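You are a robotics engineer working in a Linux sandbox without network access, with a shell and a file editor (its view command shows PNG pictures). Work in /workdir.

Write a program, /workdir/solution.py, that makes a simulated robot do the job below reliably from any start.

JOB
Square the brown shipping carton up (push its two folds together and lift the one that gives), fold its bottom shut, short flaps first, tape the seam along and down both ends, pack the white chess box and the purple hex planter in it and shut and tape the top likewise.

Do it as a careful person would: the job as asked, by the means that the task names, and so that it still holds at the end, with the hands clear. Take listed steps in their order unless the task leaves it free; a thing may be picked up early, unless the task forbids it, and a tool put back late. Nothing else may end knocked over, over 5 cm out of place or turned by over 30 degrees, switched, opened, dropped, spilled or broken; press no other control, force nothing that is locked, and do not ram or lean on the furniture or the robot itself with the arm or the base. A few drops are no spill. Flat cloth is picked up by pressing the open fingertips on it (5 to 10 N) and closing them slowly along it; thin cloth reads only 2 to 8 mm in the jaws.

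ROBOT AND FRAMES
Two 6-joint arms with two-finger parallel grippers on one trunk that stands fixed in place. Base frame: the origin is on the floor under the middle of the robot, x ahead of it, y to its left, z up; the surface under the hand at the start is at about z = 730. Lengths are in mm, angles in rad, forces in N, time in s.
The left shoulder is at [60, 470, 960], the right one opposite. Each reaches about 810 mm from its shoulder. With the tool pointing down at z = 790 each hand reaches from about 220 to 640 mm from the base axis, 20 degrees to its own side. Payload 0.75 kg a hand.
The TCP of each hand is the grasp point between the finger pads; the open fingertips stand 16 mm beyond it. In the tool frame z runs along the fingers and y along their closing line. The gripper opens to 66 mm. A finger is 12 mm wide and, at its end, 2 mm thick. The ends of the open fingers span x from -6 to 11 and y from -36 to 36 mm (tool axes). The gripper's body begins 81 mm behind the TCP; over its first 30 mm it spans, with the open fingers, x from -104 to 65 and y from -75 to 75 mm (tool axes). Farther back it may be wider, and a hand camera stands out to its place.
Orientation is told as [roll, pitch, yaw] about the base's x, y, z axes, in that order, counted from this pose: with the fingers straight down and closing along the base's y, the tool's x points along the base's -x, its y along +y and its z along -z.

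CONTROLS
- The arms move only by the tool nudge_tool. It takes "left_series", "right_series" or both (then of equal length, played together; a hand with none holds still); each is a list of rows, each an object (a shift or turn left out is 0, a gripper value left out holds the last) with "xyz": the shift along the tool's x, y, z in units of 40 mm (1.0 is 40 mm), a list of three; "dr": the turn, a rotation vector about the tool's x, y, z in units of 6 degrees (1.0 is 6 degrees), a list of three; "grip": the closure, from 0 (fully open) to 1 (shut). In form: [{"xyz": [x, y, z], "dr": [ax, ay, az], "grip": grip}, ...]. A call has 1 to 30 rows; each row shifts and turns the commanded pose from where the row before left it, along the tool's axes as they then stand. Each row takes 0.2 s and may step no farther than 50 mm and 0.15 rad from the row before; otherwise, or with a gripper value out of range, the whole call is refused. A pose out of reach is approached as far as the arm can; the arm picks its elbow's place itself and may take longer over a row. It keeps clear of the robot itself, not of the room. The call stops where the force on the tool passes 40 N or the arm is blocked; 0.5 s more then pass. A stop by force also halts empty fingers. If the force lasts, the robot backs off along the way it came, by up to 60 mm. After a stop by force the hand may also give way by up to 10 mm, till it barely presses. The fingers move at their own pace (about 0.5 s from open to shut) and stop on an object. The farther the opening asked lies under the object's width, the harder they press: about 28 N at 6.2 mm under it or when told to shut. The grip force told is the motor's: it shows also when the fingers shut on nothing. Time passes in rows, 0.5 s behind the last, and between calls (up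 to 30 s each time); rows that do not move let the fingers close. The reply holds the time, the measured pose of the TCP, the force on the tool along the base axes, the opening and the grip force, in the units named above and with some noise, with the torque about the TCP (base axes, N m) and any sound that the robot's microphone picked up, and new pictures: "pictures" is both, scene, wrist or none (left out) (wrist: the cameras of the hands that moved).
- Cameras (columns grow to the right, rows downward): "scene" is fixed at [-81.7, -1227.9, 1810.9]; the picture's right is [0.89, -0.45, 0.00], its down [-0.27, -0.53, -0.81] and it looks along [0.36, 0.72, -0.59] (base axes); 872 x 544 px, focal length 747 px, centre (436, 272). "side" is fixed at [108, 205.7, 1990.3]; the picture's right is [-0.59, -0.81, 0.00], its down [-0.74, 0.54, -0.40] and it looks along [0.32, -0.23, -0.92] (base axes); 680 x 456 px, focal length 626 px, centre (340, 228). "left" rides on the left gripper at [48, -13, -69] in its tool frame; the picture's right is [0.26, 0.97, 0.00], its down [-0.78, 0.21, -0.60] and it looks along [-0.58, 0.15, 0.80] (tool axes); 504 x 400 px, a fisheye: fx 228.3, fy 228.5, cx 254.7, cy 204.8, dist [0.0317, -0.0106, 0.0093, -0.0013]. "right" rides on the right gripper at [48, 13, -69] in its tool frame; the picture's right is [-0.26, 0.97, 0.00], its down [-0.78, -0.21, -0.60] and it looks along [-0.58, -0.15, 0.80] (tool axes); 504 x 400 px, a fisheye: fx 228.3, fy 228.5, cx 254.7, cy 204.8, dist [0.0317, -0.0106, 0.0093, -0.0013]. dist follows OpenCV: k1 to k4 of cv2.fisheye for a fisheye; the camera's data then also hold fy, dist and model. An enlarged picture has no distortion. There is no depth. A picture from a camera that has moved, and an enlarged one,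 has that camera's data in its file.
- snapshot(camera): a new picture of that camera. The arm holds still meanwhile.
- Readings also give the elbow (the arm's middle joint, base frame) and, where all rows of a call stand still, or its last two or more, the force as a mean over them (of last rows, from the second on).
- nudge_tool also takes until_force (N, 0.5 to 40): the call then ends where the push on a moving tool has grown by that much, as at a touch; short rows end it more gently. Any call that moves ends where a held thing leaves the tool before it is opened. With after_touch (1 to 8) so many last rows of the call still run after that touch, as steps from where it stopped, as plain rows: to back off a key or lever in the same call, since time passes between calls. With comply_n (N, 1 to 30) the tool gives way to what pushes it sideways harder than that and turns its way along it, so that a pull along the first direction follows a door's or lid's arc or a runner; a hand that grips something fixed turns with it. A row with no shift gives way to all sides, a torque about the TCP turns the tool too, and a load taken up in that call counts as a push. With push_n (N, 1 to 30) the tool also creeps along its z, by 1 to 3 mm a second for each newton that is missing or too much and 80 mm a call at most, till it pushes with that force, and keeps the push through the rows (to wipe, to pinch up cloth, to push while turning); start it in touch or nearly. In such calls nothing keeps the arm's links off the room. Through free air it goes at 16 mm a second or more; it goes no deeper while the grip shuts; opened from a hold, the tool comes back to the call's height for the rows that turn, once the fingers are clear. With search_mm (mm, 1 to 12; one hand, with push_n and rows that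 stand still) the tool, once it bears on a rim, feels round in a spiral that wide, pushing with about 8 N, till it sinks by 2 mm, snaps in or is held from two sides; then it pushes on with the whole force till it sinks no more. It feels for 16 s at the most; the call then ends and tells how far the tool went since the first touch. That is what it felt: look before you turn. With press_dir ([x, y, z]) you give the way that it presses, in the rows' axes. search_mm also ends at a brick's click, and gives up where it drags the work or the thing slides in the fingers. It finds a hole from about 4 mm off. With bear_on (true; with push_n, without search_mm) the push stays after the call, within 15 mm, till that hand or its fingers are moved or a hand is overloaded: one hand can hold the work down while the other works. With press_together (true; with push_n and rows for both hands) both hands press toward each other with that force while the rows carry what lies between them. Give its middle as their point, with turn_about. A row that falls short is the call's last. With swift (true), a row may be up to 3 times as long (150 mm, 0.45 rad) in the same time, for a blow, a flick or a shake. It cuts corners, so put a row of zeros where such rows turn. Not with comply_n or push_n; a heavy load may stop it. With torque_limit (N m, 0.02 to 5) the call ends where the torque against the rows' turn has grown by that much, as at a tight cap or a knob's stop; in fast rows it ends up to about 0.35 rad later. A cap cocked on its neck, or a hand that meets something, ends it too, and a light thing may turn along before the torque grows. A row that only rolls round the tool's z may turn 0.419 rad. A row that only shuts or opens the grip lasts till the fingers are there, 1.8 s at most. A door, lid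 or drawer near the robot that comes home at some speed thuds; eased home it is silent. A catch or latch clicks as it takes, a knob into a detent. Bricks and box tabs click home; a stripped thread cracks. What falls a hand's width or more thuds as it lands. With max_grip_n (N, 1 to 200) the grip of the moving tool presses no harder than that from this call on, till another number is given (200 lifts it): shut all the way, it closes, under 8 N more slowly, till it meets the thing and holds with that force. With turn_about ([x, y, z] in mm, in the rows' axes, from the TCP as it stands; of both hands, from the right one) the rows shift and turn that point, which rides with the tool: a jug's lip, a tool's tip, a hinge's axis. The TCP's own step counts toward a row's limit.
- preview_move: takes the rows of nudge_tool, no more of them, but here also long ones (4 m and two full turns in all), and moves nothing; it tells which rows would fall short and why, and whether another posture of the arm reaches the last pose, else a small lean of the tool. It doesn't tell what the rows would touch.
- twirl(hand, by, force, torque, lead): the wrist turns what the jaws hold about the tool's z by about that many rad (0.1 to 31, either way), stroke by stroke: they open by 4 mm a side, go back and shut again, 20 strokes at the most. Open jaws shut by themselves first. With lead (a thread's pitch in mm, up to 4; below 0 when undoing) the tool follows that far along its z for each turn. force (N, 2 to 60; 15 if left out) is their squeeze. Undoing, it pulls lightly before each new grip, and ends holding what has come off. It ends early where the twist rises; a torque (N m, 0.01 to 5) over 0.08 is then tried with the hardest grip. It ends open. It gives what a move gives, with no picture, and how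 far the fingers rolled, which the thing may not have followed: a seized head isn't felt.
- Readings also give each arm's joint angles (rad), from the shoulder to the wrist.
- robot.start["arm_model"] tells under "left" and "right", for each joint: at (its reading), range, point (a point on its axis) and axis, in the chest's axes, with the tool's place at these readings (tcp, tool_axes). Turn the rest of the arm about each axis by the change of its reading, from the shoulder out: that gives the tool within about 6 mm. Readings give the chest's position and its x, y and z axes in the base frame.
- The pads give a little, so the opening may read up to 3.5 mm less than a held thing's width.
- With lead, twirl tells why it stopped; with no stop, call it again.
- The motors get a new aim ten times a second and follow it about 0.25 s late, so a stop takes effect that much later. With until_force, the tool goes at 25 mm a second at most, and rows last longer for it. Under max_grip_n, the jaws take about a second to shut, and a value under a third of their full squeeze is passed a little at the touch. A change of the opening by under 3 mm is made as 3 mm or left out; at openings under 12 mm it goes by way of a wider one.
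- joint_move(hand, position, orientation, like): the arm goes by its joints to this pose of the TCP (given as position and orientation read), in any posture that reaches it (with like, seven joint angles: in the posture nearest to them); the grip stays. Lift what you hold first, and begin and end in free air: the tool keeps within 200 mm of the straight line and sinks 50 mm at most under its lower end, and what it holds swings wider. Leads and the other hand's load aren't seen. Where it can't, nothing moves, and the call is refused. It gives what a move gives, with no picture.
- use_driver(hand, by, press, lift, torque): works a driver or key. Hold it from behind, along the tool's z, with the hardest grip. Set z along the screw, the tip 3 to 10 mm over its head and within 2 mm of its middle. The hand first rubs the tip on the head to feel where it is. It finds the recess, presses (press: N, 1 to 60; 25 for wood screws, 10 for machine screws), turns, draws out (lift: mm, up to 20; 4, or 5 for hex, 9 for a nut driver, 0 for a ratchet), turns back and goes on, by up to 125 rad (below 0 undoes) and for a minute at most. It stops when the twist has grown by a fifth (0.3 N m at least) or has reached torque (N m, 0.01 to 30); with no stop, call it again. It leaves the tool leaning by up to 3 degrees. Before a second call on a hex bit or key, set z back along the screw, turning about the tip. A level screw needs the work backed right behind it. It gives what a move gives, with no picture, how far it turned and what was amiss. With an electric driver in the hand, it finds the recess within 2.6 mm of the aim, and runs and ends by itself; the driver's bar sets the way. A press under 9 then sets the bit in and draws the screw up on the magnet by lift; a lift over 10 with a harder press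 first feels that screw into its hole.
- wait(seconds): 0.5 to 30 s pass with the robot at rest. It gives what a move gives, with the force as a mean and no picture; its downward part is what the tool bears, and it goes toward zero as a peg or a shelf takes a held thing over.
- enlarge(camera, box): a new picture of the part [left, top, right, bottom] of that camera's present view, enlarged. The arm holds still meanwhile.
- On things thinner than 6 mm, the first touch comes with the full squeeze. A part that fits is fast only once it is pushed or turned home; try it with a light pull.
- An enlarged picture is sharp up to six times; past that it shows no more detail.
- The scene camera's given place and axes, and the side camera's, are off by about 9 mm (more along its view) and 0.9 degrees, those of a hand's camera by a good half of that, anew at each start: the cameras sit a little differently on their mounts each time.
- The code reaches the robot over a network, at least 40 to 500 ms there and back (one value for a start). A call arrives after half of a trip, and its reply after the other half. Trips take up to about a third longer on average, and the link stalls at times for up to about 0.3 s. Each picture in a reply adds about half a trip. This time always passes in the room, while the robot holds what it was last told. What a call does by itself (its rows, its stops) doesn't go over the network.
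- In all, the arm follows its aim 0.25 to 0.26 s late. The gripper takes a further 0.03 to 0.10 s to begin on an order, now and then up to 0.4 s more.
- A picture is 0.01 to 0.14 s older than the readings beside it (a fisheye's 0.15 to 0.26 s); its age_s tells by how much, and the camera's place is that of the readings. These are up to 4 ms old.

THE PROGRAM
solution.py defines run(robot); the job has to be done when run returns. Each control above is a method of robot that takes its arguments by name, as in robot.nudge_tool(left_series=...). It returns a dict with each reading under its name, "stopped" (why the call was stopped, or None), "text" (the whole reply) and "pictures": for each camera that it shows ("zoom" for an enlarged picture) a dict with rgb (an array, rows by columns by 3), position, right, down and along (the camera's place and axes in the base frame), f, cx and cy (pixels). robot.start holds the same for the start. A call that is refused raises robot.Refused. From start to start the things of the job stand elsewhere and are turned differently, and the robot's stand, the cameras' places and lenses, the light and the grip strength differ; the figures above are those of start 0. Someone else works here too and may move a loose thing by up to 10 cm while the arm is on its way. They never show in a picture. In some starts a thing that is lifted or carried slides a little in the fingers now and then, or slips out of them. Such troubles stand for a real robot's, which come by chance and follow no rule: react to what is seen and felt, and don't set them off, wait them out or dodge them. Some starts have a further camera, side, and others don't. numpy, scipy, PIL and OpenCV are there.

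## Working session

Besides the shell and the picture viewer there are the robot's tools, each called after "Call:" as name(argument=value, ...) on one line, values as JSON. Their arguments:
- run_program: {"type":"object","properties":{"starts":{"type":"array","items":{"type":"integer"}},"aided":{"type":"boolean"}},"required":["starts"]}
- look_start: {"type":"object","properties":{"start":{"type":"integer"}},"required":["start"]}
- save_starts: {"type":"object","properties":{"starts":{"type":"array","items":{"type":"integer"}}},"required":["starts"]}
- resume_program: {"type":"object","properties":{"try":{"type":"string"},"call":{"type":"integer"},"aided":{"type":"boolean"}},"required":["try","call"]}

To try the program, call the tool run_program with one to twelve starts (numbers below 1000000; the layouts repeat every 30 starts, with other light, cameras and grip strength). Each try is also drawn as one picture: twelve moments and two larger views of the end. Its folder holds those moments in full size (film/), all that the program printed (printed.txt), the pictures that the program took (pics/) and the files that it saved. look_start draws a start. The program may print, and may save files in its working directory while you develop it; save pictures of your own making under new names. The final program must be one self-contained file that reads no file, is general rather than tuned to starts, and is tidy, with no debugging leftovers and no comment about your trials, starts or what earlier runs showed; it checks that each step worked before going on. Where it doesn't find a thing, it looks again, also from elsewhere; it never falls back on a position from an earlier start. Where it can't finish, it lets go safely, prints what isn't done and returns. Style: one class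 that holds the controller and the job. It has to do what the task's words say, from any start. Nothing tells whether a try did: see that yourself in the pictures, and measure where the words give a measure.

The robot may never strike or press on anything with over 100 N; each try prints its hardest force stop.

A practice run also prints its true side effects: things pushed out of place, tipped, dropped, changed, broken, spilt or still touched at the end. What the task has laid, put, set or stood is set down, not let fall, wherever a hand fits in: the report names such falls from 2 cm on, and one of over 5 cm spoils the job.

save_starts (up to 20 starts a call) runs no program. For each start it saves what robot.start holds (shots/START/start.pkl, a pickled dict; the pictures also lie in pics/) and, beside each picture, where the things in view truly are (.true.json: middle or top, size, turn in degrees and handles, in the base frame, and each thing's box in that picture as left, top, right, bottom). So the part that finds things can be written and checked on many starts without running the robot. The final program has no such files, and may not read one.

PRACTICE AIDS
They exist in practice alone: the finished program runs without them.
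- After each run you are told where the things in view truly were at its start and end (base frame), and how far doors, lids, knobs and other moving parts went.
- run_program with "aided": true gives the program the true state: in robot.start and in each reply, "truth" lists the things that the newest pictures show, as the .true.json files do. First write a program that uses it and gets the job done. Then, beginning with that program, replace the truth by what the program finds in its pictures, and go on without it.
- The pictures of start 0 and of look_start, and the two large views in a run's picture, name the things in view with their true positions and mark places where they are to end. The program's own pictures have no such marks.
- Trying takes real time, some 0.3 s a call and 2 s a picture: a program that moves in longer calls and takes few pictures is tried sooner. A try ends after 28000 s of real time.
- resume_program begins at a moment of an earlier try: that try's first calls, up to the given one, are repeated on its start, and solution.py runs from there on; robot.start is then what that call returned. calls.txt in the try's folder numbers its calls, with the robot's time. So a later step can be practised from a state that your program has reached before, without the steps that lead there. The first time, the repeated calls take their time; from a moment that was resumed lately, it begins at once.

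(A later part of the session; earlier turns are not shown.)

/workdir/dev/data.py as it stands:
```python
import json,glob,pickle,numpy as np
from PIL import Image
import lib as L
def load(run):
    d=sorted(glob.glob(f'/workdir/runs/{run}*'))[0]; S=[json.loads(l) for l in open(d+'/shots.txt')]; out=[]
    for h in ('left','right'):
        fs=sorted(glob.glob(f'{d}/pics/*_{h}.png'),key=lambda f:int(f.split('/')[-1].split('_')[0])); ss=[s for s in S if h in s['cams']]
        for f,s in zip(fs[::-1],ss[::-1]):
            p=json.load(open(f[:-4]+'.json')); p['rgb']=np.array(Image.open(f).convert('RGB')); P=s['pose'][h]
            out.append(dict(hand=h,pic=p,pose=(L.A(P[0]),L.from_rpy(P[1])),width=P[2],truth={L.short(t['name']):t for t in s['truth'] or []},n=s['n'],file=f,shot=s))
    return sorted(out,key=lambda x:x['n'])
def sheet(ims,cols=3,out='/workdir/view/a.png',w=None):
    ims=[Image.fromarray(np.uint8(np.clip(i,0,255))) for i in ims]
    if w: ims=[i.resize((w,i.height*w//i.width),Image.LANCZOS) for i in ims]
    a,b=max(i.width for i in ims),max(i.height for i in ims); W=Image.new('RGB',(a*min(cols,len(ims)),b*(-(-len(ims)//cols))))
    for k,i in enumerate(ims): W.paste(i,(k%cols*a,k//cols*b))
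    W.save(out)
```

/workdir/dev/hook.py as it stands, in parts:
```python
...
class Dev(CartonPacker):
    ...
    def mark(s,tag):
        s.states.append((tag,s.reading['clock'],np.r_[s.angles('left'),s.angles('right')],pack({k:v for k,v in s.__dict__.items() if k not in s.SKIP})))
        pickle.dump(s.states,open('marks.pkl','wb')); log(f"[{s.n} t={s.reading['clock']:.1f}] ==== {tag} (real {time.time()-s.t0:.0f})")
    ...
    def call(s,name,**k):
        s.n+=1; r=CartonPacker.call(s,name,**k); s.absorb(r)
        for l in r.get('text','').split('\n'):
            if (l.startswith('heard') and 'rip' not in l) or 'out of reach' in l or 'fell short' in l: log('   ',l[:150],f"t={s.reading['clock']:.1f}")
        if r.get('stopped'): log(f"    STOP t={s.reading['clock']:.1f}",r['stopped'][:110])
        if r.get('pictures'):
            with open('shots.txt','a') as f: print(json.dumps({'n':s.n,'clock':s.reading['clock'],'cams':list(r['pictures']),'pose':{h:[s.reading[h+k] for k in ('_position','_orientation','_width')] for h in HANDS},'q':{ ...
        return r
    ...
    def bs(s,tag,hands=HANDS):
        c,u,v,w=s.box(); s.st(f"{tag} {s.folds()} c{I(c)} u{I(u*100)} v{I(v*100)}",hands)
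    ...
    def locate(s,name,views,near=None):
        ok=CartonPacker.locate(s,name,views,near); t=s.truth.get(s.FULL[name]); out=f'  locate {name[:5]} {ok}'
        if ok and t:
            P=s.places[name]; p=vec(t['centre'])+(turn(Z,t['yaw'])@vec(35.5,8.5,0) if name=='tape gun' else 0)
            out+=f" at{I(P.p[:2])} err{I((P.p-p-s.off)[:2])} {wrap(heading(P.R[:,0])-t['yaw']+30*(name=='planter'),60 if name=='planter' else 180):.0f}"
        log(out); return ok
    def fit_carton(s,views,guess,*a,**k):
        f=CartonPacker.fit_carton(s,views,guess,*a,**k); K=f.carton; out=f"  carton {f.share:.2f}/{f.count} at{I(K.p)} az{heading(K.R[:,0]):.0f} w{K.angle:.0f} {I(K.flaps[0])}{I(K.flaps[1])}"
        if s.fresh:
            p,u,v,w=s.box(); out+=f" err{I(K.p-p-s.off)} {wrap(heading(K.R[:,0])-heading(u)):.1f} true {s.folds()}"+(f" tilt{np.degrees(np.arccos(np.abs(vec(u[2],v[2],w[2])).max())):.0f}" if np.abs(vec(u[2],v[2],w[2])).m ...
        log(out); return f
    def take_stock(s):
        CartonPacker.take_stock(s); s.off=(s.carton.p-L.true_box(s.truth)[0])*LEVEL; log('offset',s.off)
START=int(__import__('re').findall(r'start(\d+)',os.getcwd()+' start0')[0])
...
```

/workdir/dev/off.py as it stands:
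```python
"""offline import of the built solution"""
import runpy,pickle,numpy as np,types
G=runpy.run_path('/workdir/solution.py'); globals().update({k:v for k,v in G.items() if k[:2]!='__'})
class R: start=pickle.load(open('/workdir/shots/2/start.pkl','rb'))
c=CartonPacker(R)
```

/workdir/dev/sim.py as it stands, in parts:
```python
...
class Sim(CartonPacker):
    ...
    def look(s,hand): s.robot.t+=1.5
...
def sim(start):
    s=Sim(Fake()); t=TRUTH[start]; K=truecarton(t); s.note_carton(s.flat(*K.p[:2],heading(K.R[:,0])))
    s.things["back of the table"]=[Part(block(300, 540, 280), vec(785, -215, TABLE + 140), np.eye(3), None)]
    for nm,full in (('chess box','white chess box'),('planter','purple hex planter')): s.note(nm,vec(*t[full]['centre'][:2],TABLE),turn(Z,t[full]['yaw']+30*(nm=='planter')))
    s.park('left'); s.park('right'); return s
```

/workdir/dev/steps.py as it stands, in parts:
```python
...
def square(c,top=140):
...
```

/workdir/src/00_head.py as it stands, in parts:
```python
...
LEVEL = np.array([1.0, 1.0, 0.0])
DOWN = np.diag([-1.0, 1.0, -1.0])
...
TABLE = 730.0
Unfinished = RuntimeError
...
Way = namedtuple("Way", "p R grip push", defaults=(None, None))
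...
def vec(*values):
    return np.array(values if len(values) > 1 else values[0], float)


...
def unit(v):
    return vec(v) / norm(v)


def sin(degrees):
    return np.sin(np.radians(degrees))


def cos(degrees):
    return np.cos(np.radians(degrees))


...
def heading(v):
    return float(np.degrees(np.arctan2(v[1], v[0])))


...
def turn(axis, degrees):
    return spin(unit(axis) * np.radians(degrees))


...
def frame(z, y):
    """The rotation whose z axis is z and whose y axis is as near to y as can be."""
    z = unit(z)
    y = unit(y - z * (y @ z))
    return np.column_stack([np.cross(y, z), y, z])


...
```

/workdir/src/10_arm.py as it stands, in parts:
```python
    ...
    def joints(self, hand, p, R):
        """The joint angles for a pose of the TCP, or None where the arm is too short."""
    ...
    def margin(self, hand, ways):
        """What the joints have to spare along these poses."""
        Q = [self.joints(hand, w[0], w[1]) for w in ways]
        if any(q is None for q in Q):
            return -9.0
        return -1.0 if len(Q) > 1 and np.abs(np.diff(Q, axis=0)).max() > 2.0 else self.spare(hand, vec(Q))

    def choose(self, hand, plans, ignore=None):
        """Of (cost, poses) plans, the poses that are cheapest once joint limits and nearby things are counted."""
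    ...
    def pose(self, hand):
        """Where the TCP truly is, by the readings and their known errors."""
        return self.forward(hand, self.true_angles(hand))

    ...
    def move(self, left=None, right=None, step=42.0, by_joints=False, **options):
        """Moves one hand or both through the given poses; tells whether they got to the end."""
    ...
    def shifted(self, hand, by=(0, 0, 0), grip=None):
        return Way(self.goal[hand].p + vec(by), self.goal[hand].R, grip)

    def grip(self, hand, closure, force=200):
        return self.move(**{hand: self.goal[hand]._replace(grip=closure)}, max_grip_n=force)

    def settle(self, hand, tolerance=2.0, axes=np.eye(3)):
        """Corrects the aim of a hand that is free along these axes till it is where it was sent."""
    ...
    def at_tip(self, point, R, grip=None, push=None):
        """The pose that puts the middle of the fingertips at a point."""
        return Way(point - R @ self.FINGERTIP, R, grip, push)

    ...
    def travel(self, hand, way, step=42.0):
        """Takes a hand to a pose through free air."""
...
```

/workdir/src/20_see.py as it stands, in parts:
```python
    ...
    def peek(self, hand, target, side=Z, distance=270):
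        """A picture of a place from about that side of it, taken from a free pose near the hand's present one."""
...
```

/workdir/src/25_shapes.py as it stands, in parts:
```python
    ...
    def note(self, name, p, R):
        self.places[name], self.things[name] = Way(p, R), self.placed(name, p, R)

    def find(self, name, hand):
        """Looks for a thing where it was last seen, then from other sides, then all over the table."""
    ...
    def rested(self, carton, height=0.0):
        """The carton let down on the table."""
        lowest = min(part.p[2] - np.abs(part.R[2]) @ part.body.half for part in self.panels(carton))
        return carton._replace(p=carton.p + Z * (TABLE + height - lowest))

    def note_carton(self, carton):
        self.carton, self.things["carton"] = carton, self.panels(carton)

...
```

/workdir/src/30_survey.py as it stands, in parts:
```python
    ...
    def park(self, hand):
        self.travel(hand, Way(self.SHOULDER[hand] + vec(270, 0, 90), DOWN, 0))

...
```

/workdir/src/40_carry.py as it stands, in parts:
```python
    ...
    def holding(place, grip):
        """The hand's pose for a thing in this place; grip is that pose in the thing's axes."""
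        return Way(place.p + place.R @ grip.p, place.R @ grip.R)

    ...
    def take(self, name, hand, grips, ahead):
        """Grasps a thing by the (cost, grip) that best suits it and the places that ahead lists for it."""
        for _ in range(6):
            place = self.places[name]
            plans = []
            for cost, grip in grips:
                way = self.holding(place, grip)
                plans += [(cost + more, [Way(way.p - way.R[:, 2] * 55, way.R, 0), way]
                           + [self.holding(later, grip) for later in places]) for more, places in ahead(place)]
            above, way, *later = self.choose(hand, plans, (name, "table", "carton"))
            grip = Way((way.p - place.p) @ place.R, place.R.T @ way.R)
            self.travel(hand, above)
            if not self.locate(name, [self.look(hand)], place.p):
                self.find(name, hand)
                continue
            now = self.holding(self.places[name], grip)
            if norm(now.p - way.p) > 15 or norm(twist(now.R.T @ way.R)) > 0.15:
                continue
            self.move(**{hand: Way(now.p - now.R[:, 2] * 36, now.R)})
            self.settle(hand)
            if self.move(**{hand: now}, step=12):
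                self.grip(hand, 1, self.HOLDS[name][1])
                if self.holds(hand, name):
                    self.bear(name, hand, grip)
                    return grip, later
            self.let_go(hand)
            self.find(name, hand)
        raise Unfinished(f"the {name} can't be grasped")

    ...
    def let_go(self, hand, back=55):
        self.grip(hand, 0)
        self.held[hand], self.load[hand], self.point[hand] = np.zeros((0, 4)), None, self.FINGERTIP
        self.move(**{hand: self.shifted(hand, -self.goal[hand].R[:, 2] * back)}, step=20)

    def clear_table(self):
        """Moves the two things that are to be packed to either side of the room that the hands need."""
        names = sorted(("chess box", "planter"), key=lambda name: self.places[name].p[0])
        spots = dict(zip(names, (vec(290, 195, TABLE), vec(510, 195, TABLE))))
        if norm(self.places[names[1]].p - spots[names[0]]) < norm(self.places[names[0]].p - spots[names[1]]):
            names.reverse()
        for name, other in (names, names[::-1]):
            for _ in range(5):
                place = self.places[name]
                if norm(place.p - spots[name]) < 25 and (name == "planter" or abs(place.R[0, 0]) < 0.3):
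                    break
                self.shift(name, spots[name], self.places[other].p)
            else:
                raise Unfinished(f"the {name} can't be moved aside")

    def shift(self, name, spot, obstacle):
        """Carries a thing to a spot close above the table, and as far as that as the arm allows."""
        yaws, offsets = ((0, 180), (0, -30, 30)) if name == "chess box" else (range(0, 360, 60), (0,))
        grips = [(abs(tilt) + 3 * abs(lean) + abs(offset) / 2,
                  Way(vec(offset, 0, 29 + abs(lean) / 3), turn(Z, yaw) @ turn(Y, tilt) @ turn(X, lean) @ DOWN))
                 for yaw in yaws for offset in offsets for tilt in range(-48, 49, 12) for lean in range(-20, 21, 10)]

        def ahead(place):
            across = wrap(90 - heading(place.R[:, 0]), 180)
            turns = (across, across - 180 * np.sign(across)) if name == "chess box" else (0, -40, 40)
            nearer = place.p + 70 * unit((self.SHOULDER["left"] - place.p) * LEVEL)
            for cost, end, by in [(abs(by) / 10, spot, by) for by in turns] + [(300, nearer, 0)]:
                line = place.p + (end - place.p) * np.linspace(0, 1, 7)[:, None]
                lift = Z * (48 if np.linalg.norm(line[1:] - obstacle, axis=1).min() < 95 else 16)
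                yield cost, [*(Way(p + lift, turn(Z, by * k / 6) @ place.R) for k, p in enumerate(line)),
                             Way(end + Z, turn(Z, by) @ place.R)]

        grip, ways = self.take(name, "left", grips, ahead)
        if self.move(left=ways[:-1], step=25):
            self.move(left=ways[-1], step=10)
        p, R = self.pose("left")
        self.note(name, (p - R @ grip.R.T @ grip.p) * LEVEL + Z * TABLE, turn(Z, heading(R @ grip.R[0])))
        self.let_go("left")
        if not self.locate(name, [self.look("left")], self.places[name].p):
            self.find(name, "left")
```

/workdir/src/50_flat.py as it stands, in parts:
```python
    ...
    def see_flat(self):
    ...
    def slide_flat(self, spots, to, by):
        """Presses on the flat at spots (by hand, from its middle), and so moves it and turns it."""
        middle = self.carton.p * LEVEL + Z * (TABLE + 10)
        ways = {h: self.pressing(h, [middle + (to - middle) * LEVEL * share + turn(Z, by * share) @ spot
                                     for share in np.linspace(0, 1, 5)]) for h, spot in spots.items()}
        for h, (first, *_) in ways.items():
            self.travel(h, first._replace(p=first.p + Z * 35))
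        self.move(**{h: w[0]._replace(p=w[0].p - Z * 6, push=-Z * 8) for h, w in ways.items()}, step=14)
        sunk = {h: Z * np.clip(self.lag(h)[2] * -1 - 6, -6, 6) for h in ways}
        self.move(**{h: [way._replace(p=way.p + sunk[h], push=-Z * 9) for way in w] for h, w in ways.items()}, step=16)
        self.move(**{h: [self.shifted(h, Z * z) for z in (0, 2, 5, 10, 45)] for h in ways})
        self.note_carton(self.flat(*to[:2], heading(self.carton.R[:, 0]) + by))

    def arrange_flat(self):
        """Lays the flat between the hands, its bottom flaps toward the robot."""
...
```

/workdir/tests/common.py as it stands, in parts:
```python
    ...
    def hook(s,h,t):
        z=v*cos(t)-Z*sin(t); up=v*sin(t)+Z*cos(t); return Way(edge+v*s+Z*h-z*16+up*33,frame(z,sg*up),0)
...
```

```bash
cd /workdir
tools/lgs | cut -c1-150 | sed 's/(0,0,0,0)//g; s/true w.*//'
```

```text
# 067_start4
/workdir/runs/067_start4
  locate chess True at(471,178) err(-5,1) 1
  locate plant True at(357,38) err(-4,-1) 2
  locate tape  True at(618,-548) err(3,2) 1
offset [-2.08 -0.48  0.  ]
[47 78.1] ==== surveyed (real 53)
  locate chess True at(473,178) err(-1,2) 1
  locate chess True at(512,192) err(-1,1) 1
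  locate plant True at(358,41) err(-1,2) 1
  locate plant True at(286,195) err(-3,-1) 1
[71 117.5] ==== cleared (real 77)
  carton 0.98/146 at(383,-192,736) az153 w2  err(0,0,0) 0.7 
  carton 0.99/112 at(420,-126,737) az153 w2  err(1,1,0) 0.7 
    STOP t=144.1 stopped in row 3 (right hand): the force on the tool passed its limit at 43 N (the readings are from after the
  carton 1.00/96 at(425,-111,737) az-177 w2  err(1,1,1) 0.5 
  carton 0.99/95 at(401,-118,736) az-145 w2  err(0,0,0) 0.3 
  carton 1.00/106 at(403,-156,736) az-93 w2  err(0,0,0) 0.5 
[109 189.9] ==== arranged (real 123)
[109 189.9] end (real 123)
# 067_start7
/workdir/runs/067_start7
  locate chess True at(561,62) err(3,1) -0
  locate plant True at(564,282) err(2,1) 8
  locate tape  True at(811,-512) err(6,0) -0
offset [2.19 0.04 0.  ]
[47 99.9] ==== surveyed (real 53)
  locate chess True at(561,63) err(1,2) -0
  locate chess True at(587,43) err(0,2) -0
8, in run
    try: test(s)
  File "solution.py", line 1084, in test
    c.clear_table(); c.mark('cleared')
  File "solution.py", line 931, in clear_table
    self.shift(name, spots[name], self.places[other].p)
  File "solution.py", line 952, in shift
    grip, ways = self.take(name, "left", grips, ahead)
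  File "solution.py", line 883, in take
    above, way, *later = self.choose(hand, plans, (name, "table", "carton"))
  File "solution.py", line 202, in choose
    raise Unfinished(f"the {hand} hand has no posture for the next move")
RuntimeError: the left hand has no posture for the next move

[60 127.9] end (real 67)
# 067_start8
/workdir/runs/067_start8
  locate chess True at(443,63) err(-4,3) -0
  locate plant True at(537,-76) err(-5,3) 4
  locate tape  True at(686,-606) err(0,3) 0
offset [-3.42  2.65 -0.  ]
[47 91.3] ==== surveyed (real 55)
  locate chess True at(440,63) err(-3,1) 0
  locate chess True at(288,196) err(-5,1) -0
8, in run
    try: test(s)
  File "solution.py", line 1084, in test
    c.clear_table(); c.mark('cleared')
  File "solution.py", line 931, in clear_table
    self.shift(name, spots[name], self.places[other].p)
  File "solution.py", line 952, in shift
    grip, ways = self.take(name, "left", grips, ahead)
  File "solution.py", line 883, in take
    above, way, *later = self.choose(hand, plans, (name, "table", "carton"))
  File "solution.py", line 202, in choose
    raise Unfinished(f"the {hand} hand has no posture for the next move")
RuntimeError: the left hand has no posture for the next move

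[58 113.5] end (real 69)
# 067_start14
/workdir/runs/067_start14
  locate chess True at(523,-29) err(-8,-1) 1
  locate plant True at(528,98) err(-10,-2) -4
  locate tape  True at(810,-609) err(-3,0) 1
offset [-7.13 -0.1  -0.  ]
[47 78.3] ==== surveyed (real 51)
  locate chess True at(522,-29) err(-2,0) -0
  locate chess True at(291,196) err(-1,-2) 0
  locate plant True at(527,101) err(-3,1) -0
  locate plant True at(509,198) err(-4,2) 1
[70 118.4] ==== cleared (real 76)
  carton 0.99/167 at(593,-352,736) az-90 w2  err(-1,0,0) -0.1 
  carton 1.00/105 at(427,-172,736) az-65 w2  err(-2,0,0) 0.0 
    STOP t=153.8 stopped in row 3 (right hand): the force on the tool passed its limit at 44 N (the readings are from after the
  carton 1.00/110 at(417,-166,736) az-87 w2  err(-2,0,0) 0.1 
[90 163.5] ==== arranged (real 104)
[90 163.5] end (real 104)
# 067_start19
/workdir/runs/067_start19
  locate chess True at(479,55) err(-7,-1) 0
  locate plant True at(455,230) err(-8,-2) 2
  locate tape  True at(644,-491) err(-2,-2) -0
offset [-6.59 -1.25  0.  ]
[47 80.3] ==== surveyed (real 52)
  locate plant True at(457,230) err(0,-1) -2
  locate plant True at(287,196) err(0,-1) -2
  locate chess True at(480,55) err(1,0) 0
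  locate chess True at(510,197) err(1,2) -0
[71 115.7] ==== cleared (real 74)
  carton 0.99/146 at(447,-189,737) az0 w2  err(-1,0,0) 0.1 
  carton 1.00/113 at(422,-128,737) az1 w2  err(1,-1,0) 0.0 
  carton 0.99/122 at(422,-135,737) az-33 w2  err(2,-1,0) 0.0 
  carton 0.99/115 at(417,-129,737) az-55 w2  err(1,-1,0) -0.1 
  carton 0.99/110 at(417,-169,736) az-85 w2  err(0,-2,0) 0.0 
  carton 0.99/123 at(416,-166,736) az-87 w2  err(-1,-1,0) 0.2 
[118 206.6] ==== arranged (real 129)
[118 206.6] end (real 129)
```

```bash
cd /workdir; cat > /tmp/a.py <<'E'
exec(open('dev/vis.py').read()); exec(open('dev/sim.py').read())
s=sim(8); P=s.places['planter']; out=[]
for yaw in range(0,360,60):
  for tilt in (-48,48):
    for lean in (-20,-10,0,10,20):
        w=s.holding(P,Way(vec(0,0,29+abs(lean)/3),turn(Z,yaw)@turn(Y,tilt)@turn(X,lean)@DOWN)); q=s.joints('left',w.p,w.R)
        if q is not None: print(yaw,tilt,lean,q,round(s.margin('left',[w]),2),round(s.margin('left',[Way(w.p-w.R[:,2]*55,w.R),w,Way(w.p+Z*48,w.R)]),2))
E
python3 /tmp/a.py | head -12
```

```text
0 48 20 [ 0.94  1.26  0.67 -0.74  0.48 -1.9 ] -0.04 -0.04
120 -48 0 [ 0.78  1.28  0.62  0.54  0.49 -0.71] -0.06 -0.06
120 -48 10 [ 0.84  1.22  0.74  0.1   0.34 -0.27] 0.0 0.0
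120 -48 20 [ 0.9   1.22  0.75 -0.57  0.35  0.4 ] 0.01 0.01
180 -48 -20 [ 0.94  1.26  0.67 -0.74  0.48  1.24] -0.04 -0.04
300 48 -20 [ 0.9   1.22  0.75 -0.57  0.35 -2.74] 0.01 0.01
300 48 -10 [0.84 1.22 0.74 0.1  0.34 2.87] 0.0 0.0
300 48 0 [0.78 1.28 0.62 0.54 0.49 2.43] -0.06 -0.06
```

```bash
cd /workdir; python3 - <<'E'
s=open('src/40_carry.py').read()
s=s.replace('''                self.shift(name, spots[name], self.places[other].p)
''','''                try:
                    self.shift(name, "left", spots[name], self.places[other].p)
                except Unfinished:
                    self.park("left")
                    self.shift(name, "right", spots[name], self.places[other].p)
                    self.park("right")
''')
s=s.replace("def shift(self, name, spot, obstacle):","def shift(self, name, hand, spot, obstacle):").replace("close above the table, and as far as that as the arm allows","close above the table; where that is out of reach, a little toward the middle")
s=s.replace('''unit((self.SHOULDER["left"] - place.p) * LEVEL)''','''unit(vec(400, 130, TABLE) - place.p)''')
a=s.index('        grip, ways = self.take(name, "left"')
s=s[:a]+'''        grip, ways = self.take(name, hand, grips, ahead)
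        if self.move(**{hand: ways[:-1]}, step=25):
            self.move(**{hand: ways[-1]}, step=10)
        p, R = self.pose(hand)
        self.note(name, (p - R @ grip.R.T @ grip.p) * LEVEL + Z * TABLE, turn(Z, heading(R @ grip.R[0])))
        self.let_go(hand)
        if not self.locate(name, [self.look(hand)], self.places[name].p):
            self.find(name, hand)
'''
s=s.replace("for _ in range(5):\n                place","for _ in range(6):\n                place")
open('src/40_carry.py','w').write(s)
s=open('src/50_flat.py').read()
s=s.replace("Z * (TABLE + 10)","Z * (TABLE + 12)")
a=s.index('        self.move(**{h: w[0]._replace(p=w[0].p - Z * 6'); b=s.index('        self.move(**{h: [self.shifted(h, Z * z)')
s=s[:a]+'''        if self.move(**{h: w[0]._replace(push=-Z * 9) for h, w in ways.items()}, step=12):
            self.move(**{h: [way._replace(push=-Z * 9) for way in w] for h, w in ways.items()}, step=16)
'''+s[b:]
s+='''
    def see_carton(self, hand, sides, distance=300, **freedom):
        """Looks at the carton from these sides, and from more till the pictures agree with one shape and place."""
        views = [self.peek(hand, self.carton.p + Z * 30, side, distance) for side in sides]
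        for bearing in (50, -50, 100, None):
            found = self.fit_carton(views, self.carton, **freedom)
            if found.share > 0.72:
                return self.note_carton(found.carton)
            if bearing is not None:
                views.append(self.peek(hand, self.carton.p + Z * 30, turn(Z, bearing) @ sides[0], distance + 50))
        raise Unfinished("the carton isn't as expected")

    def push_open(self, furthest, tilt=5, hover=4, force=5):
        """Holds the left fold, pushes the right one toward it, and lifts that round till the walls are past square."""
        flat = self.carton
        u, v, _ = flat.R.T
        crease = (flat.p + u * (self.LENGTH - self.WIDTH * cos(flat.angle)) / 2) * LEVEL + Z * (TABLE + self.PLY)
        lean = u * sin(40) - Z * cos(40)
        stop = self.choose("left", [(0, [self.at_tip(crease - u * (self.LENGTH + 8) + Z * z, frame(lean, side * u), 1)
                                         for z in (30, -2.5)]) for side in (1, -1)])
        R = frame(-u * sin(tilt) - Z * cos(tilt), -v)

        def arc(angle, radius=self.WIDTH + 2, push=1.5):
            point = crease + (u * cos(angle) + Z * sin(angle)) * radius + Z * (hover - self.PLY - self.WIDTH * sin(2))
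            return Way(point - R @ vec(-6, 0, 16), R, 1, -u * push)

        self.travel("left", stop[0])
        self.travel("right", arc(2, 160, 0)._replace(p=arc(2, 160).p + Z * 30))
        self.move(left=stop[1]._replace(push=-Z * 10), right=arc(2, 160, 0), step=10)
        self.settle("right", 1.0)
        self.move(right=[arc(2, 142, 0), arc(2, 134, force)], step=6)
        self.probe("pushed")
        self.move(right=[arc(angle, 134, force) for angle in (6, 12, 18)], step=4)
        self.probe("lifted")
        self.move(right=[arc(angle, 132, push) for angle, push in ((26, 3), (34, 2))], step=6)
        self.probe("34")
        self.move(right=[arc(angle, radius) for angle, radius in ((45, 134), (60, 134), (75, 130), (88, 126))], step=9)
        self.probe("88")
        self.move(left=[self.shifted("left", by) for by in (Z * 12, Z * 50 - u * 60, Z * 130 - u * 150)], step=25)
        self.move(right=[arc(angle, 128, 0) for angle in np.arange(98, furthest + 1, 10)], step=10)
        self.probe("over")
        self.move(right=[*(arc(angle, 136, 0) for angle in np.arange(furthest - 10, 94, -10)), arc(85, 205, 0)], step=14)
        self.note_carton(self.rested(flat._replace(p=crease - u * self.LENGTH / 2, angle=88.0)))
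'''
open('src/50_flat.py','w').write(s)
s=open('dev/hook.py').read()
s=s.replace("    def take_stock(s):","""    def probe(s,tag,hand='right'):
        s.call('snapshot',camera='scene'); s.bs(tag)
    def take_stock(s):""")
open('dev/hook.py','w').write(s)
E
cat > tests/t.py <<'E'
def test(c):
    c.take_stock(); c.mark('surveyed')
    c.clear_table(); c.mark('cleared')
    c.travel("left", Way(vec(400, 150, 920), DOWN)); c.see_flat()
    c.arrange_flat(); c.mark('arranged')
    c.push_open(138,*{7:(5,4,5),8:(26,7,5),1:(5,4,8)}[START]); c.mark('opened')
    c.see_carton('right',[vec(-1,-.2,.8),vec(-.2,-.6,1)],angle=15,flaps=1.5)
E
tools/build tests/t.py; cat > /tmp/a.py <<'E'
exec(open('dev/vis.py').read()); exec(open('dev/sim.py').read())
import time,traceback
Sim.probe=lambda *a:0
for st in (7,8):
    s=sim(st); t0=time.time()
    if st==7: s.note('chess box',vec(587,43,730),turn(Z,53))
    try: s.clear_table(); t1=s.robot.t; s.travel("left", Way(vec(400, 150, 920), DOWN)); s.arrange_flat(); s.push_open(138); s.see_carton('right',[vec(-1,-.2,.8),vec(-.2,-.6,1)],angle=15,flaps=1.5); print(st,round(t1),round(s.robot.t),round(time.time()-t0),end='; ')
    except Exception as e: print(st,'FAIL',traceback.format_exc()[-630:])
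E
python3 /tmp/a.py
```

```text
1136 solution.py
7 64 120 2; 8 67 126 2; 
```

Call:
run_program(starts=[1,7,8], aided=true)

```text
start 1: the program ran to its end; ended at 241 s after 123 calls; force stops 0; side effects: none; picture: runs/068_start1/film.png
truly, at the start (base frame, mm): brown shipping carton middle [461.0, -239.0, 732.0], turned -68.0 degrees; white chess box middle [389.0, 0.0, 749.0], turned -88.0 degrees; brown shipping carton inside top [419.0, -255.0, 803.0], turned -68.0 degrees; purple hex planter middle [534.0, 55.0, 751.0], turned 161.0 degrees; brown shipping carton back bottom flap middle [432.0, -401.0, 741.0], turned to 0.0 degrees (shut 90.0, open 0.0); brown shipping carton back wall middle [512.0, -369.0, 741.0], turned to 178.0 degrees (shut 90.0, open 0.0); brown shipping carton front bottom flap middle [381.0, -271.0, 732.0], turned to 0.0 degrees (shut 90.0, open 0.0); brown shipping carton back top flap middle [593.0, -337.0, 741.0], turned to 0.0 degrees (shut 90.0, open 0.0); brown shipping carton left bottom flap middle [371.0, -237.0, 738.0], turned to 0.0 degrees (shut 90.0, open 0.0); brown shipping carton left wall middle [448.0, -206.0, 738.0], turned to 2.0 degrees (shut 90.0, open 0.0); brown shipping carton front top flap middle [541.0, -207.0, 732.0], turned to 0.0 degrees (shut 90.0, open 0.0); brown shipping carton left top flap middle [525.0, -176.0, 738.0], turned to 0.0 degrees (shut 90.0, open 0.0); carton leaflet middle [813.0, -261.0, 863.0], turned -89.0 degrees
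truly, at the end (base frame, mm): brown shipping carton middle [413.0, -109.0, 732.0], turned -90.0 degrees; white chess box middle [295.0, 199.0, 749.0], turned -90.0 degrees; brown shipping carton inside top [368.0, -109.0, 803.0], turned -90.0 degrees; purple hex planter middle [507.0, 198.0, 751.0], turned 156.0 degrees; brown shipping carton back bottom flap middle [327.0, -128.0, 874.0], turned to 0.0 degrees (shut 90.0, open 0.0); brown shipping carton back wall middle [413.0, -127.0, 874.0], turned to 97.7 degrees (shut 90.0, open 0.0); brown shipping carton left wall middle [413.0, -11.0, 803.0], turned to 82.3 degrees (shut 90.0, open 0.0); brown shipping carton left bottom flap middle [330.0, -11.0, 803.0], turned to 0.0 degrees (shut 90.0, open 0.0); brown shipping carton back top flap middle [499.0, -127.0, 874.0], turned to 0.0 degrees (shut 90.0, open 0.0); brown shipping carton left top flap middle [495.0, -11.0, 803.0], turned to 0.0 degrees (shut 90.0, open 0.0); brown shipping carton right bottom flap middle [331.0, -225.0, 803.0], turned to -0.0 degrees (shut 90.0, open 0.0); brown shipping carton right wall middle [413.0, -225.0, 803.0], turned to 82.3 degrees (shut 90.0, open 0.0); brown shipping carton right top flap middle [496.0, -224.0, 803.0], turned to -0.0 degrees (shut 90.0, open 0.0); brown shipping carton front bottom flap middle [327.0, -109.0, 732.0], turned to 0.0 degrees (shut 90.0, open 0.0); brown shipping carton front top flap middle [499.0, -108.0, 732.0], turned to 0.0 degrees (shut 90.0, open 0.0)
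truly, parts that move: brown shipping carton back bottom flap turns from 90 (shut) to 0 (open) degrees: 0 at the start, 0 to 0 on the way, 0 at the end; brown shipping carton back wall turns from 90 (shut) to 0 (open) degrees: 178 at the start, 45 to 178 on the way, 97.7 at the end; brown shipping carton front bottom flap turns from 90 (shut) to 0 (open) degrees: 0 at the start, 0 to 0 on the way, 0 at the end; brown shipping carton back top flap turns from 90 (shut) to 0 (open) degrees: 0 at the start, 0 to 0 on the way, 0 at the end; brown shipping carton left bottom flap turns from 90 (shut) to 0 (open) degrees: 0 at the start, 0 to 0 on the way, 0 at the end; brown shipping carton left wall turns from 90 (shut) to 0 (open) degrees: 2 at the start, 2 to 135 on the way, 82.3 at the end; brown shipping carton front top flap turns from 90 (shut) to 0 (open) degrees: 0 at the start, 0 to 0 on the way, 0 at the end; brown shipping carton left top flap turns from 90 (shut) to 0 (open) degrees: 0 at the start, 0 to 0 on the way, 0 at the end

start 7: the program ran to its end; ended at 253 s after 120 calls; force stops 0; side effects: none; picture: runs/068_start7/film.png
truly, at the start (base frame, mm): brown shipping carton middle [487.0, -220.0, 732.0], turned -91.0 degrees; white chess box middle [558.0, 61.0, 749.0], turned 53.0 degrees; brown shipping carton inside top [443.0, -219.0, 803.0], turned -91.0 degrees; purple hex planter middle [562.0, 281.0, 751.0], turned 47.0 degrees; brown shipping carton back bottom flap middle [399.0, -358.0, 741.0], turned to 0.0 degrees (shut 90.0, open 0.0); brown shipping carton back wall middle [485.0, -360.0, 741.0], turned to 178.0 degrees (shut 90.0, open 0.0); brown shipping carton right bottom flap middle [402.0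, -393.0, 734.0], turned to -0.0 degrees (shut 90.0, open 0.0); brown shipping carton right wall middle [484.0, -395.0, 734.0], turned to 2.0 degrees (shut 90.0, open 0.0); brown shipping carton front bottom flap middle [401.0, -218.0, 732.0], turned to 0.0 degrees (shut 90.0, open 0.0); brown shipping carton left bottom flap middle [406.0, -183.0, 738.0], turned to 0.0 degrees (shut 90.0, open 0.0); brown shipping carton left wall middle [488.0, -185.0, 738.0], turned to 2.0 degrees (shut 90.0, open 0.0); brown shipping carton back top flap middle [571.0, -361.0, 741.0], turned to 0.0 degrees (shut 90.0, open 0.0); brown shipping carton right top flap middle [567.0, -396.0, 734.0], turned to -0.0 degrees (shut 90.0, open 0.0); brown shipping carton front top flap middle [574.0, -221.0, 732.0], turned to 0.0 degrees (shut 90.0, open 0.0); brown shipping carton left top flap middle [570.0, -186.0, 738.0], turned to 0.0 degrees (shut 90.0, open 0.0)
truly, at the end (base frame, mm): brown shipping carton middle [409.0, -112.0, 732.0], turned -91.0 degrees; white chess box middle [281.0, 202.0, 749.0], turned -90.0 degrees; brown shipping carton inside top [364.0, -112.0, 803.0], turned -91.0 degrees; purple hex planter middle [511.0, 189.0, 751.0], turned 54.0 degrees; brown shipping carton back wall middle [409.0, -128.0, 875.0], turned to 96.7 degrees (shut 90.0, open 0.0); brown shipping carton back bottom flap middle [322.0, -127.0, 874.0], turned to 0.0 degrees (shut 90.0, open 0.0); brown shipping carton left wall middle [410.0, -13.0, 803.0], turned to 83.3 degrees (shut 90.0, open 0.0); brown shipping carton back top flap middle [495.0, -129.0, 874.0], turned to 0.0 degrees (shut 90.0, open 0.0); brown shipping carton left bottom flap middle [328.0, -12.0, 803.0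], turned to 0.0 degrees (shut 90.0, open 0.0); brown shipping carton left top flap middle [493.0, -14.0, 803.0], turned to 0.0 degrees (shut 90.0, open 0.0); brown shipping carton right wall middle [408.0, -227.0, 803.0], turned to 83.3 degrees (shut 90.0, open 0.0); brown shipping carton right bottom flap middle [325.0, -226.0, 803.0], turned to -0.0 degrees (shut 90.0, open 0.0); brown shipping carton right top flap middle [490.0, -228.0, 803.0], turned to -0.0 degrees (shut 90.0, open 0.0); brown shipping carton front bottom flap middle [323.0, -111.0, 732.0], turned to 0.0 degrees (shut 90.0, open 0.0); brown shipping carton front top flap middle [495.0, -113.0, 732.0], turned to 0.0 degrees (shut 90.0, open 0.0)
truly, parts that move: brown shipping carton back bottom flap turns from 90 (shut) to 0 (open) degrees: 0 at the start, 0 to 0 on the way, 0 at the end; brown shipping carton back wall turns from 90 (shut) to 0 (open) degrees: 178 at the start, 45 to 178 on the way, 96.7 at the end; brown shipping carton right bottom flap turns from 90 (shut) to 0 (open) degrees: -0 at the start, -0 to -0 on the way, -0 at the end; brown shipping carton right wall turns from 90 (shut) to 0 (open) degrees: 2 at the start, 2 to 135 on the way, 83.3 at the end; brown shipping carton front bottom flap turns from 90 (shut) to 0 (open) degrees: 0 at the start, 0 to 0 on the way, 0 at the end; brown shipping carton left bottom flap turns from 90 (shut) to 0 (open) degrees: 0 at the start, 0 to 0 on the way, 0 at the end; brown shipping carton left wall turns from 90 (shut) to 0 (open) degrees: 2 at the start, 2 to 135 on the way, 83.3 at the end; brown shipping carton back top flap turns from 90 (shut) to 0 (open) degrees: 0 at the start, 0 to 0 on the way, 0 at the end

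start 8: the program ran to its end; ended at 285 s after 149 calls; force stops 0; side effects: none; picture: runs/068_start8/film.png
truly, at the start (base frame, mm): brown shipping carton middle [437.0, -293.0, 732.0], turned -95.0 degrees; white chess box middle [447.0, 60.0, 749.0], turned 110.0 degrees; brown shipping carton inside top [392.0, -289.0, 803.0], turned -95.0 degrees; purple hex planter middle [542.0, -79.0, 751.0], turned 146.0 degrees; brown shipping carton back bottom flap middle [339.0, -425.0, 741.0], turned to 0.0 degrees (shut 90.0, open 0.0); brown shipping carton back wall middle [425.0, -432.0, 741.0], turned to 178.0 degrees (shut 90.0, open 0.0); brown shipping carton front bottom flap middle [351.0, -285.0, 732.0], turned to 0.0 degrees (shut 90.0, open 0.0); brown shipping carton back top flap middle [511.0, -439.0, 741.0], turned to 0.0 degrees (shut 90.0, open 0.0); brown shipping carton left bottom flap middle [357.0, -251.0, 738.0], turned to 0.0 degrees (shut 90.0, open 0.0); brown shipping carton left wall middle [440.0, -258.0, 738.0], turned to 2.0 degrees (shut 90.0, open 0.0); brown shipping carton front top flap middle [523.0, -300.0, 732.0], turned to 0.0 degrees (shut 90.0, open 0.0); brown shipping carton left top flap middle [522.0, -264.0, 738.0], turned to 0.0 degrees (shut 90.0, open 0.0)
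truly, at the end (base frame, mm): brown shipping carton middle [432.0, -2.0, 732.0], turned -93.0 degrees; white chess box middle [296.0, 197.0, 749.0], turned 90.0 degrees; brown shipping carton inside top [387.0, 1.0, 803.0], turned -93.0 degrees; purple hex planter middle [522.0, 196.0, 751.0], turned 148.0 degrees; brown shipping carton left wall middle [436.0, 72.0, 796.0], turned to 62.1 degrees (shut 90.0, open 0.0); brown shipping carton left bottom flap middle [353.0, 77.0, 796.0], turned to 0.0 degrees (shut 90.0, open 0.0); brown shipping carton left top flap middle [518.0, 68.0, 796.0], turned to 0.0 degrees (shut 90.0, open 0.0); brown shipping carton back bottom flap middle [342.0, -62.0, 859.0], turned to 0.0 degrees (shut 90.0, open 0.0); brown shipping carton front bottom flap middle [345.0, 3.0, 732.0], turned to 0.1 degrees (shut 90.0, open 0.0); brown shipping carton back wall middle [428.0, -67.0, 859.0], turned to 117.9 degrees (shut 90.0, open 0.0); brown shipping carton front top flap middle [518.0, -6.0, 732.0], turned to 0.0 degrees (shut 90.0, open 0.0); brown shipping carton right bottom flap middle [342.0, -136.0, 795.0], turned to -0.0 degrees (shut 90.0, open 0.0); brown shipping carton back top flap middle [514.0, -71.0, 859.0], turned to 0.0 degrees (shut 90.0, open 0.0); brown shipping carton right wall middle [424.0, -141.0, 795.0], turned to 62.1 degrees (shut 90.0, open 0.0)
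truly, parts that move: brown shipping carton back bottom flap turns from 90 (shut) to 0 (open) degrees: 0 at the start, 0 to 0 on the way, 0 at the end; brown shipping carton back wall turns from 90 (shut) to 0 (open) degrees: 178 at the start, 61.2 to 178 on the way, 117.9 at the end; brown shipping carton front bottom flap turns from 90 (shut) to 0 (open) degrees: 0 at the start, 0 to 0.1 on the way, 0.1 at the end; brown shipping carton back top flap turns from 90 (shut) to 0 (open) degrees: 0 at the start, 0 to 0 on the way, 0 at the end; brown shipping carton left bottom flap turns from 90 (shut) to 0 (open) degrees: 0 at the start, 0 to 0 on the way, 0 at the end; brown shipping carton left wall turns from 90 (shut) to 0 (open) degrees: 2 at the start, 2 to 118.8 on the way, 62.1 at the end; brown shipping carton front top flap turns from 90 (shut) to 0 (open) degrees: 0 at the start, 0 to 0 on the way, 0 at the end; brown shipping carton left top flap turns from 90 (shut) to 0 (open) degrees: 0 at the start, 0 to 0 on the way, 0 at the end
```

```bash
cd /workdir; tools/lgs | cut -c1-190 | sed 's/(0,0,0,0)//g; s/B\[[-0-9? ]*\] T\[[-0-9? ]*\]//; s/ v([-0-9,]*)//' | grep -v "locate.*True"
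```

```text
# 068_start1
offset [-0.64 -1.17 -0.  ]
[47 92.7] ==== surveyed (real 51)
  locate plant False
[79 148.9] ==== cleared (real 82)
  carton 0.98/156 at(485,-305,736) az-69 w2  err(-1,0,0) -0.5 true w2 
  carton 1.00/91 at(421,-122,737) az-69 w2  err(1,1,0) -0.4 true w2 
  carton 0.99/108 at(418,-165,736) az-87 w2  err(0,0,0) -0.5 true w2 
[99 195.0] ==== arranged (real 109)
[106 207.9] pushed w2  c(419,-145,736) u(2,-100,0) |l p(417,38,744) lag(-5,-10,0) w0 |r p(429,-325,753) lag(-3,-16,-4) w0
[108 211.4] lifted w17  c(424,-141,754) u(3,-100,0) |l p(420,41,743) lag(-8,-13,1) w0 |r p(428,-318,789) lag(-3,-18,-3) w0
[110 214.4] 34 w11  c(425,-140,769) u(3,-99,12) |l p(421,40,743) lag(-9,-12,1) w0 |r p(431,-314,820) lag(-6,-3,-2) w0
[112 218.8] 88 w81  c(424,-87,804) u(4,-100,-1) |l p(422,40,744) lag(-9,-12,0) w0 |r p(434,-208,888) lag(-15,-4,-17) w0
[115 226.2] over w135  c(419,-49,783) u(4,-100,0) |l p(403,178,874) lag(3,0,0) w0 |r p(431,-110,851) lag(-16,-2,-20) w0
[117 230.4] ==== opened (real 138)
  carton 0.94/219 at(415,-118,803) az-90 w82 (1,1,0,-2)(0,0,0,2) err(2,1,0) 0.1 true w82 
[122 240.2] end (real 143)
# 068_start7
offset [ 1.67 -0.2   0.  ]
[47 99.4] ==== surveyed (real 53)
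[76 157.3] ==== cleared (real 85)
  carton 1.00/160 at(488,-290,737) az-91 w2  err(1,0,0) -0.1 true w2 
  carton 0.99/108 at(423,-165,737) az-75 w2  err(-1,0,1) -0.3 true w2 
  carton 0.99/110 at(420,-167,737) az-88 w2  err(-1,1,0) -0.1 true w2 
[96 204.5] ==== arranged (real 113)
[103 217.1] pushed w2  c(419,-154,736) u(1,-100,0) |l p(420,32,743) lag(-2,-7,0) w0 |r p(430,-334,754) lag(-3,-10,-4) w0
[105 221.0] lifted w2  c(420,-152,754) u(2,-100,10) |l p(420,32,743) lag(-2,-7,1) w0 |r p(430,-331,788) lag(-4,-7,-2) w0
[107 224.2] 34 w2  c(421,-150,770) u(3,-98,19) |l p(421,32,743) lag(-2,-6,0) w0 |r p(434,-324,822) lag(-8,5,-3) w0
[109 228.9] 88 w84  c(419,-93,804) u(2,-100,-1) |l p(421,32,743) lag(-2,-6,0) w0 |r p(435,-211,888) lag(-13,-4,-18) w0
[112 236.8] over w135  c(416,-54,783) u(1,-100,0) |l p(413,177,874) lag(1,-1,0) w0 |r p(432,-115,851) lag(-13,0,-20) w0
[114 241.3] ==== opened (real 143)
  carton 0.93/232 at(411,-121,803) az-91 w84 (2,2,0,-3)(0,1,0,1) err(0,-1,0) -0.1 true w83 
[119 252.2] end (real 149)
# 068_start8
offset [-3.76  2.22 -0.  ]
[47 91.3] ==== surveyed (real 51)
  locate chess False
[98 184.1] ==== cleared (real 102)
  carton 0.99/164 at(427,-360,736) az-95 w2  err(-1,1,-1) 0.1 true w2 
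  carton 0.99/116 at(423,-167,736) az-95 w2  err(-1,1,-1) 0.1 true w2 
  carton 0.98/114 at(420,-163,736) az-90 w2  err(-1,0,0) 0.1 true w2 
[118 224.8] ==== arranged (real 125)
[126 237.7] pushed w2  c(425,-150,736) u(-5,-100,0) |l p(430,36,743) lag(-5,-6,0) w0 |r p(418,-332,751) lag(0,-12,-3) w0
[128 241.2] lifted w2  c(426,-149,754) u(-5,-99,10) |l p(431,36,744) lag(-6,-6,0) w0 |r p(415,-329,788) lag(4,-10,-2) w0
[130 244.2] 34 w2  c(427,-146,770) u(-4,-98,19) |l p(432,36,744) lag(-7,-6,0) w0 |r p(418,-323,820) lag(1,3,-2) w0
[132 248.7] 88 w82  c(435,-87,804) u(-5,-100,-1) |l p(437,40,744) lag(-12,-10,0) w0 |r p(425,-210,886) lag(-6,-6,-16) w0
[135 256.1] over w119  c(432,-12,795) u(-4,-100,0) |l p(426,180,871) lag(1,0,3) w0 |r p(419,-114,834) lag(1,-2,-4) w0
[137 260.1] ==== opened (real 155)
  carton 0.34/126 at(423,-98,796) az-93 w117 (0,0,0,-1)(0,0,0,2) err(-3,-66,1) 0.1 true w62 
  carton 0.58/238 at(425,-37,797) az-93 w64 (0,0,1,-2)(0,0,0,2) err(-1,-5,1) -0.0 true w62 
  carton 0.87/501 at(426,-32,794) az-93 w63 (1,1,1,-2)(0,1,0,1) err(0,0,-1) 0.2 true w62 
[148 284.7] end (real 168)
```

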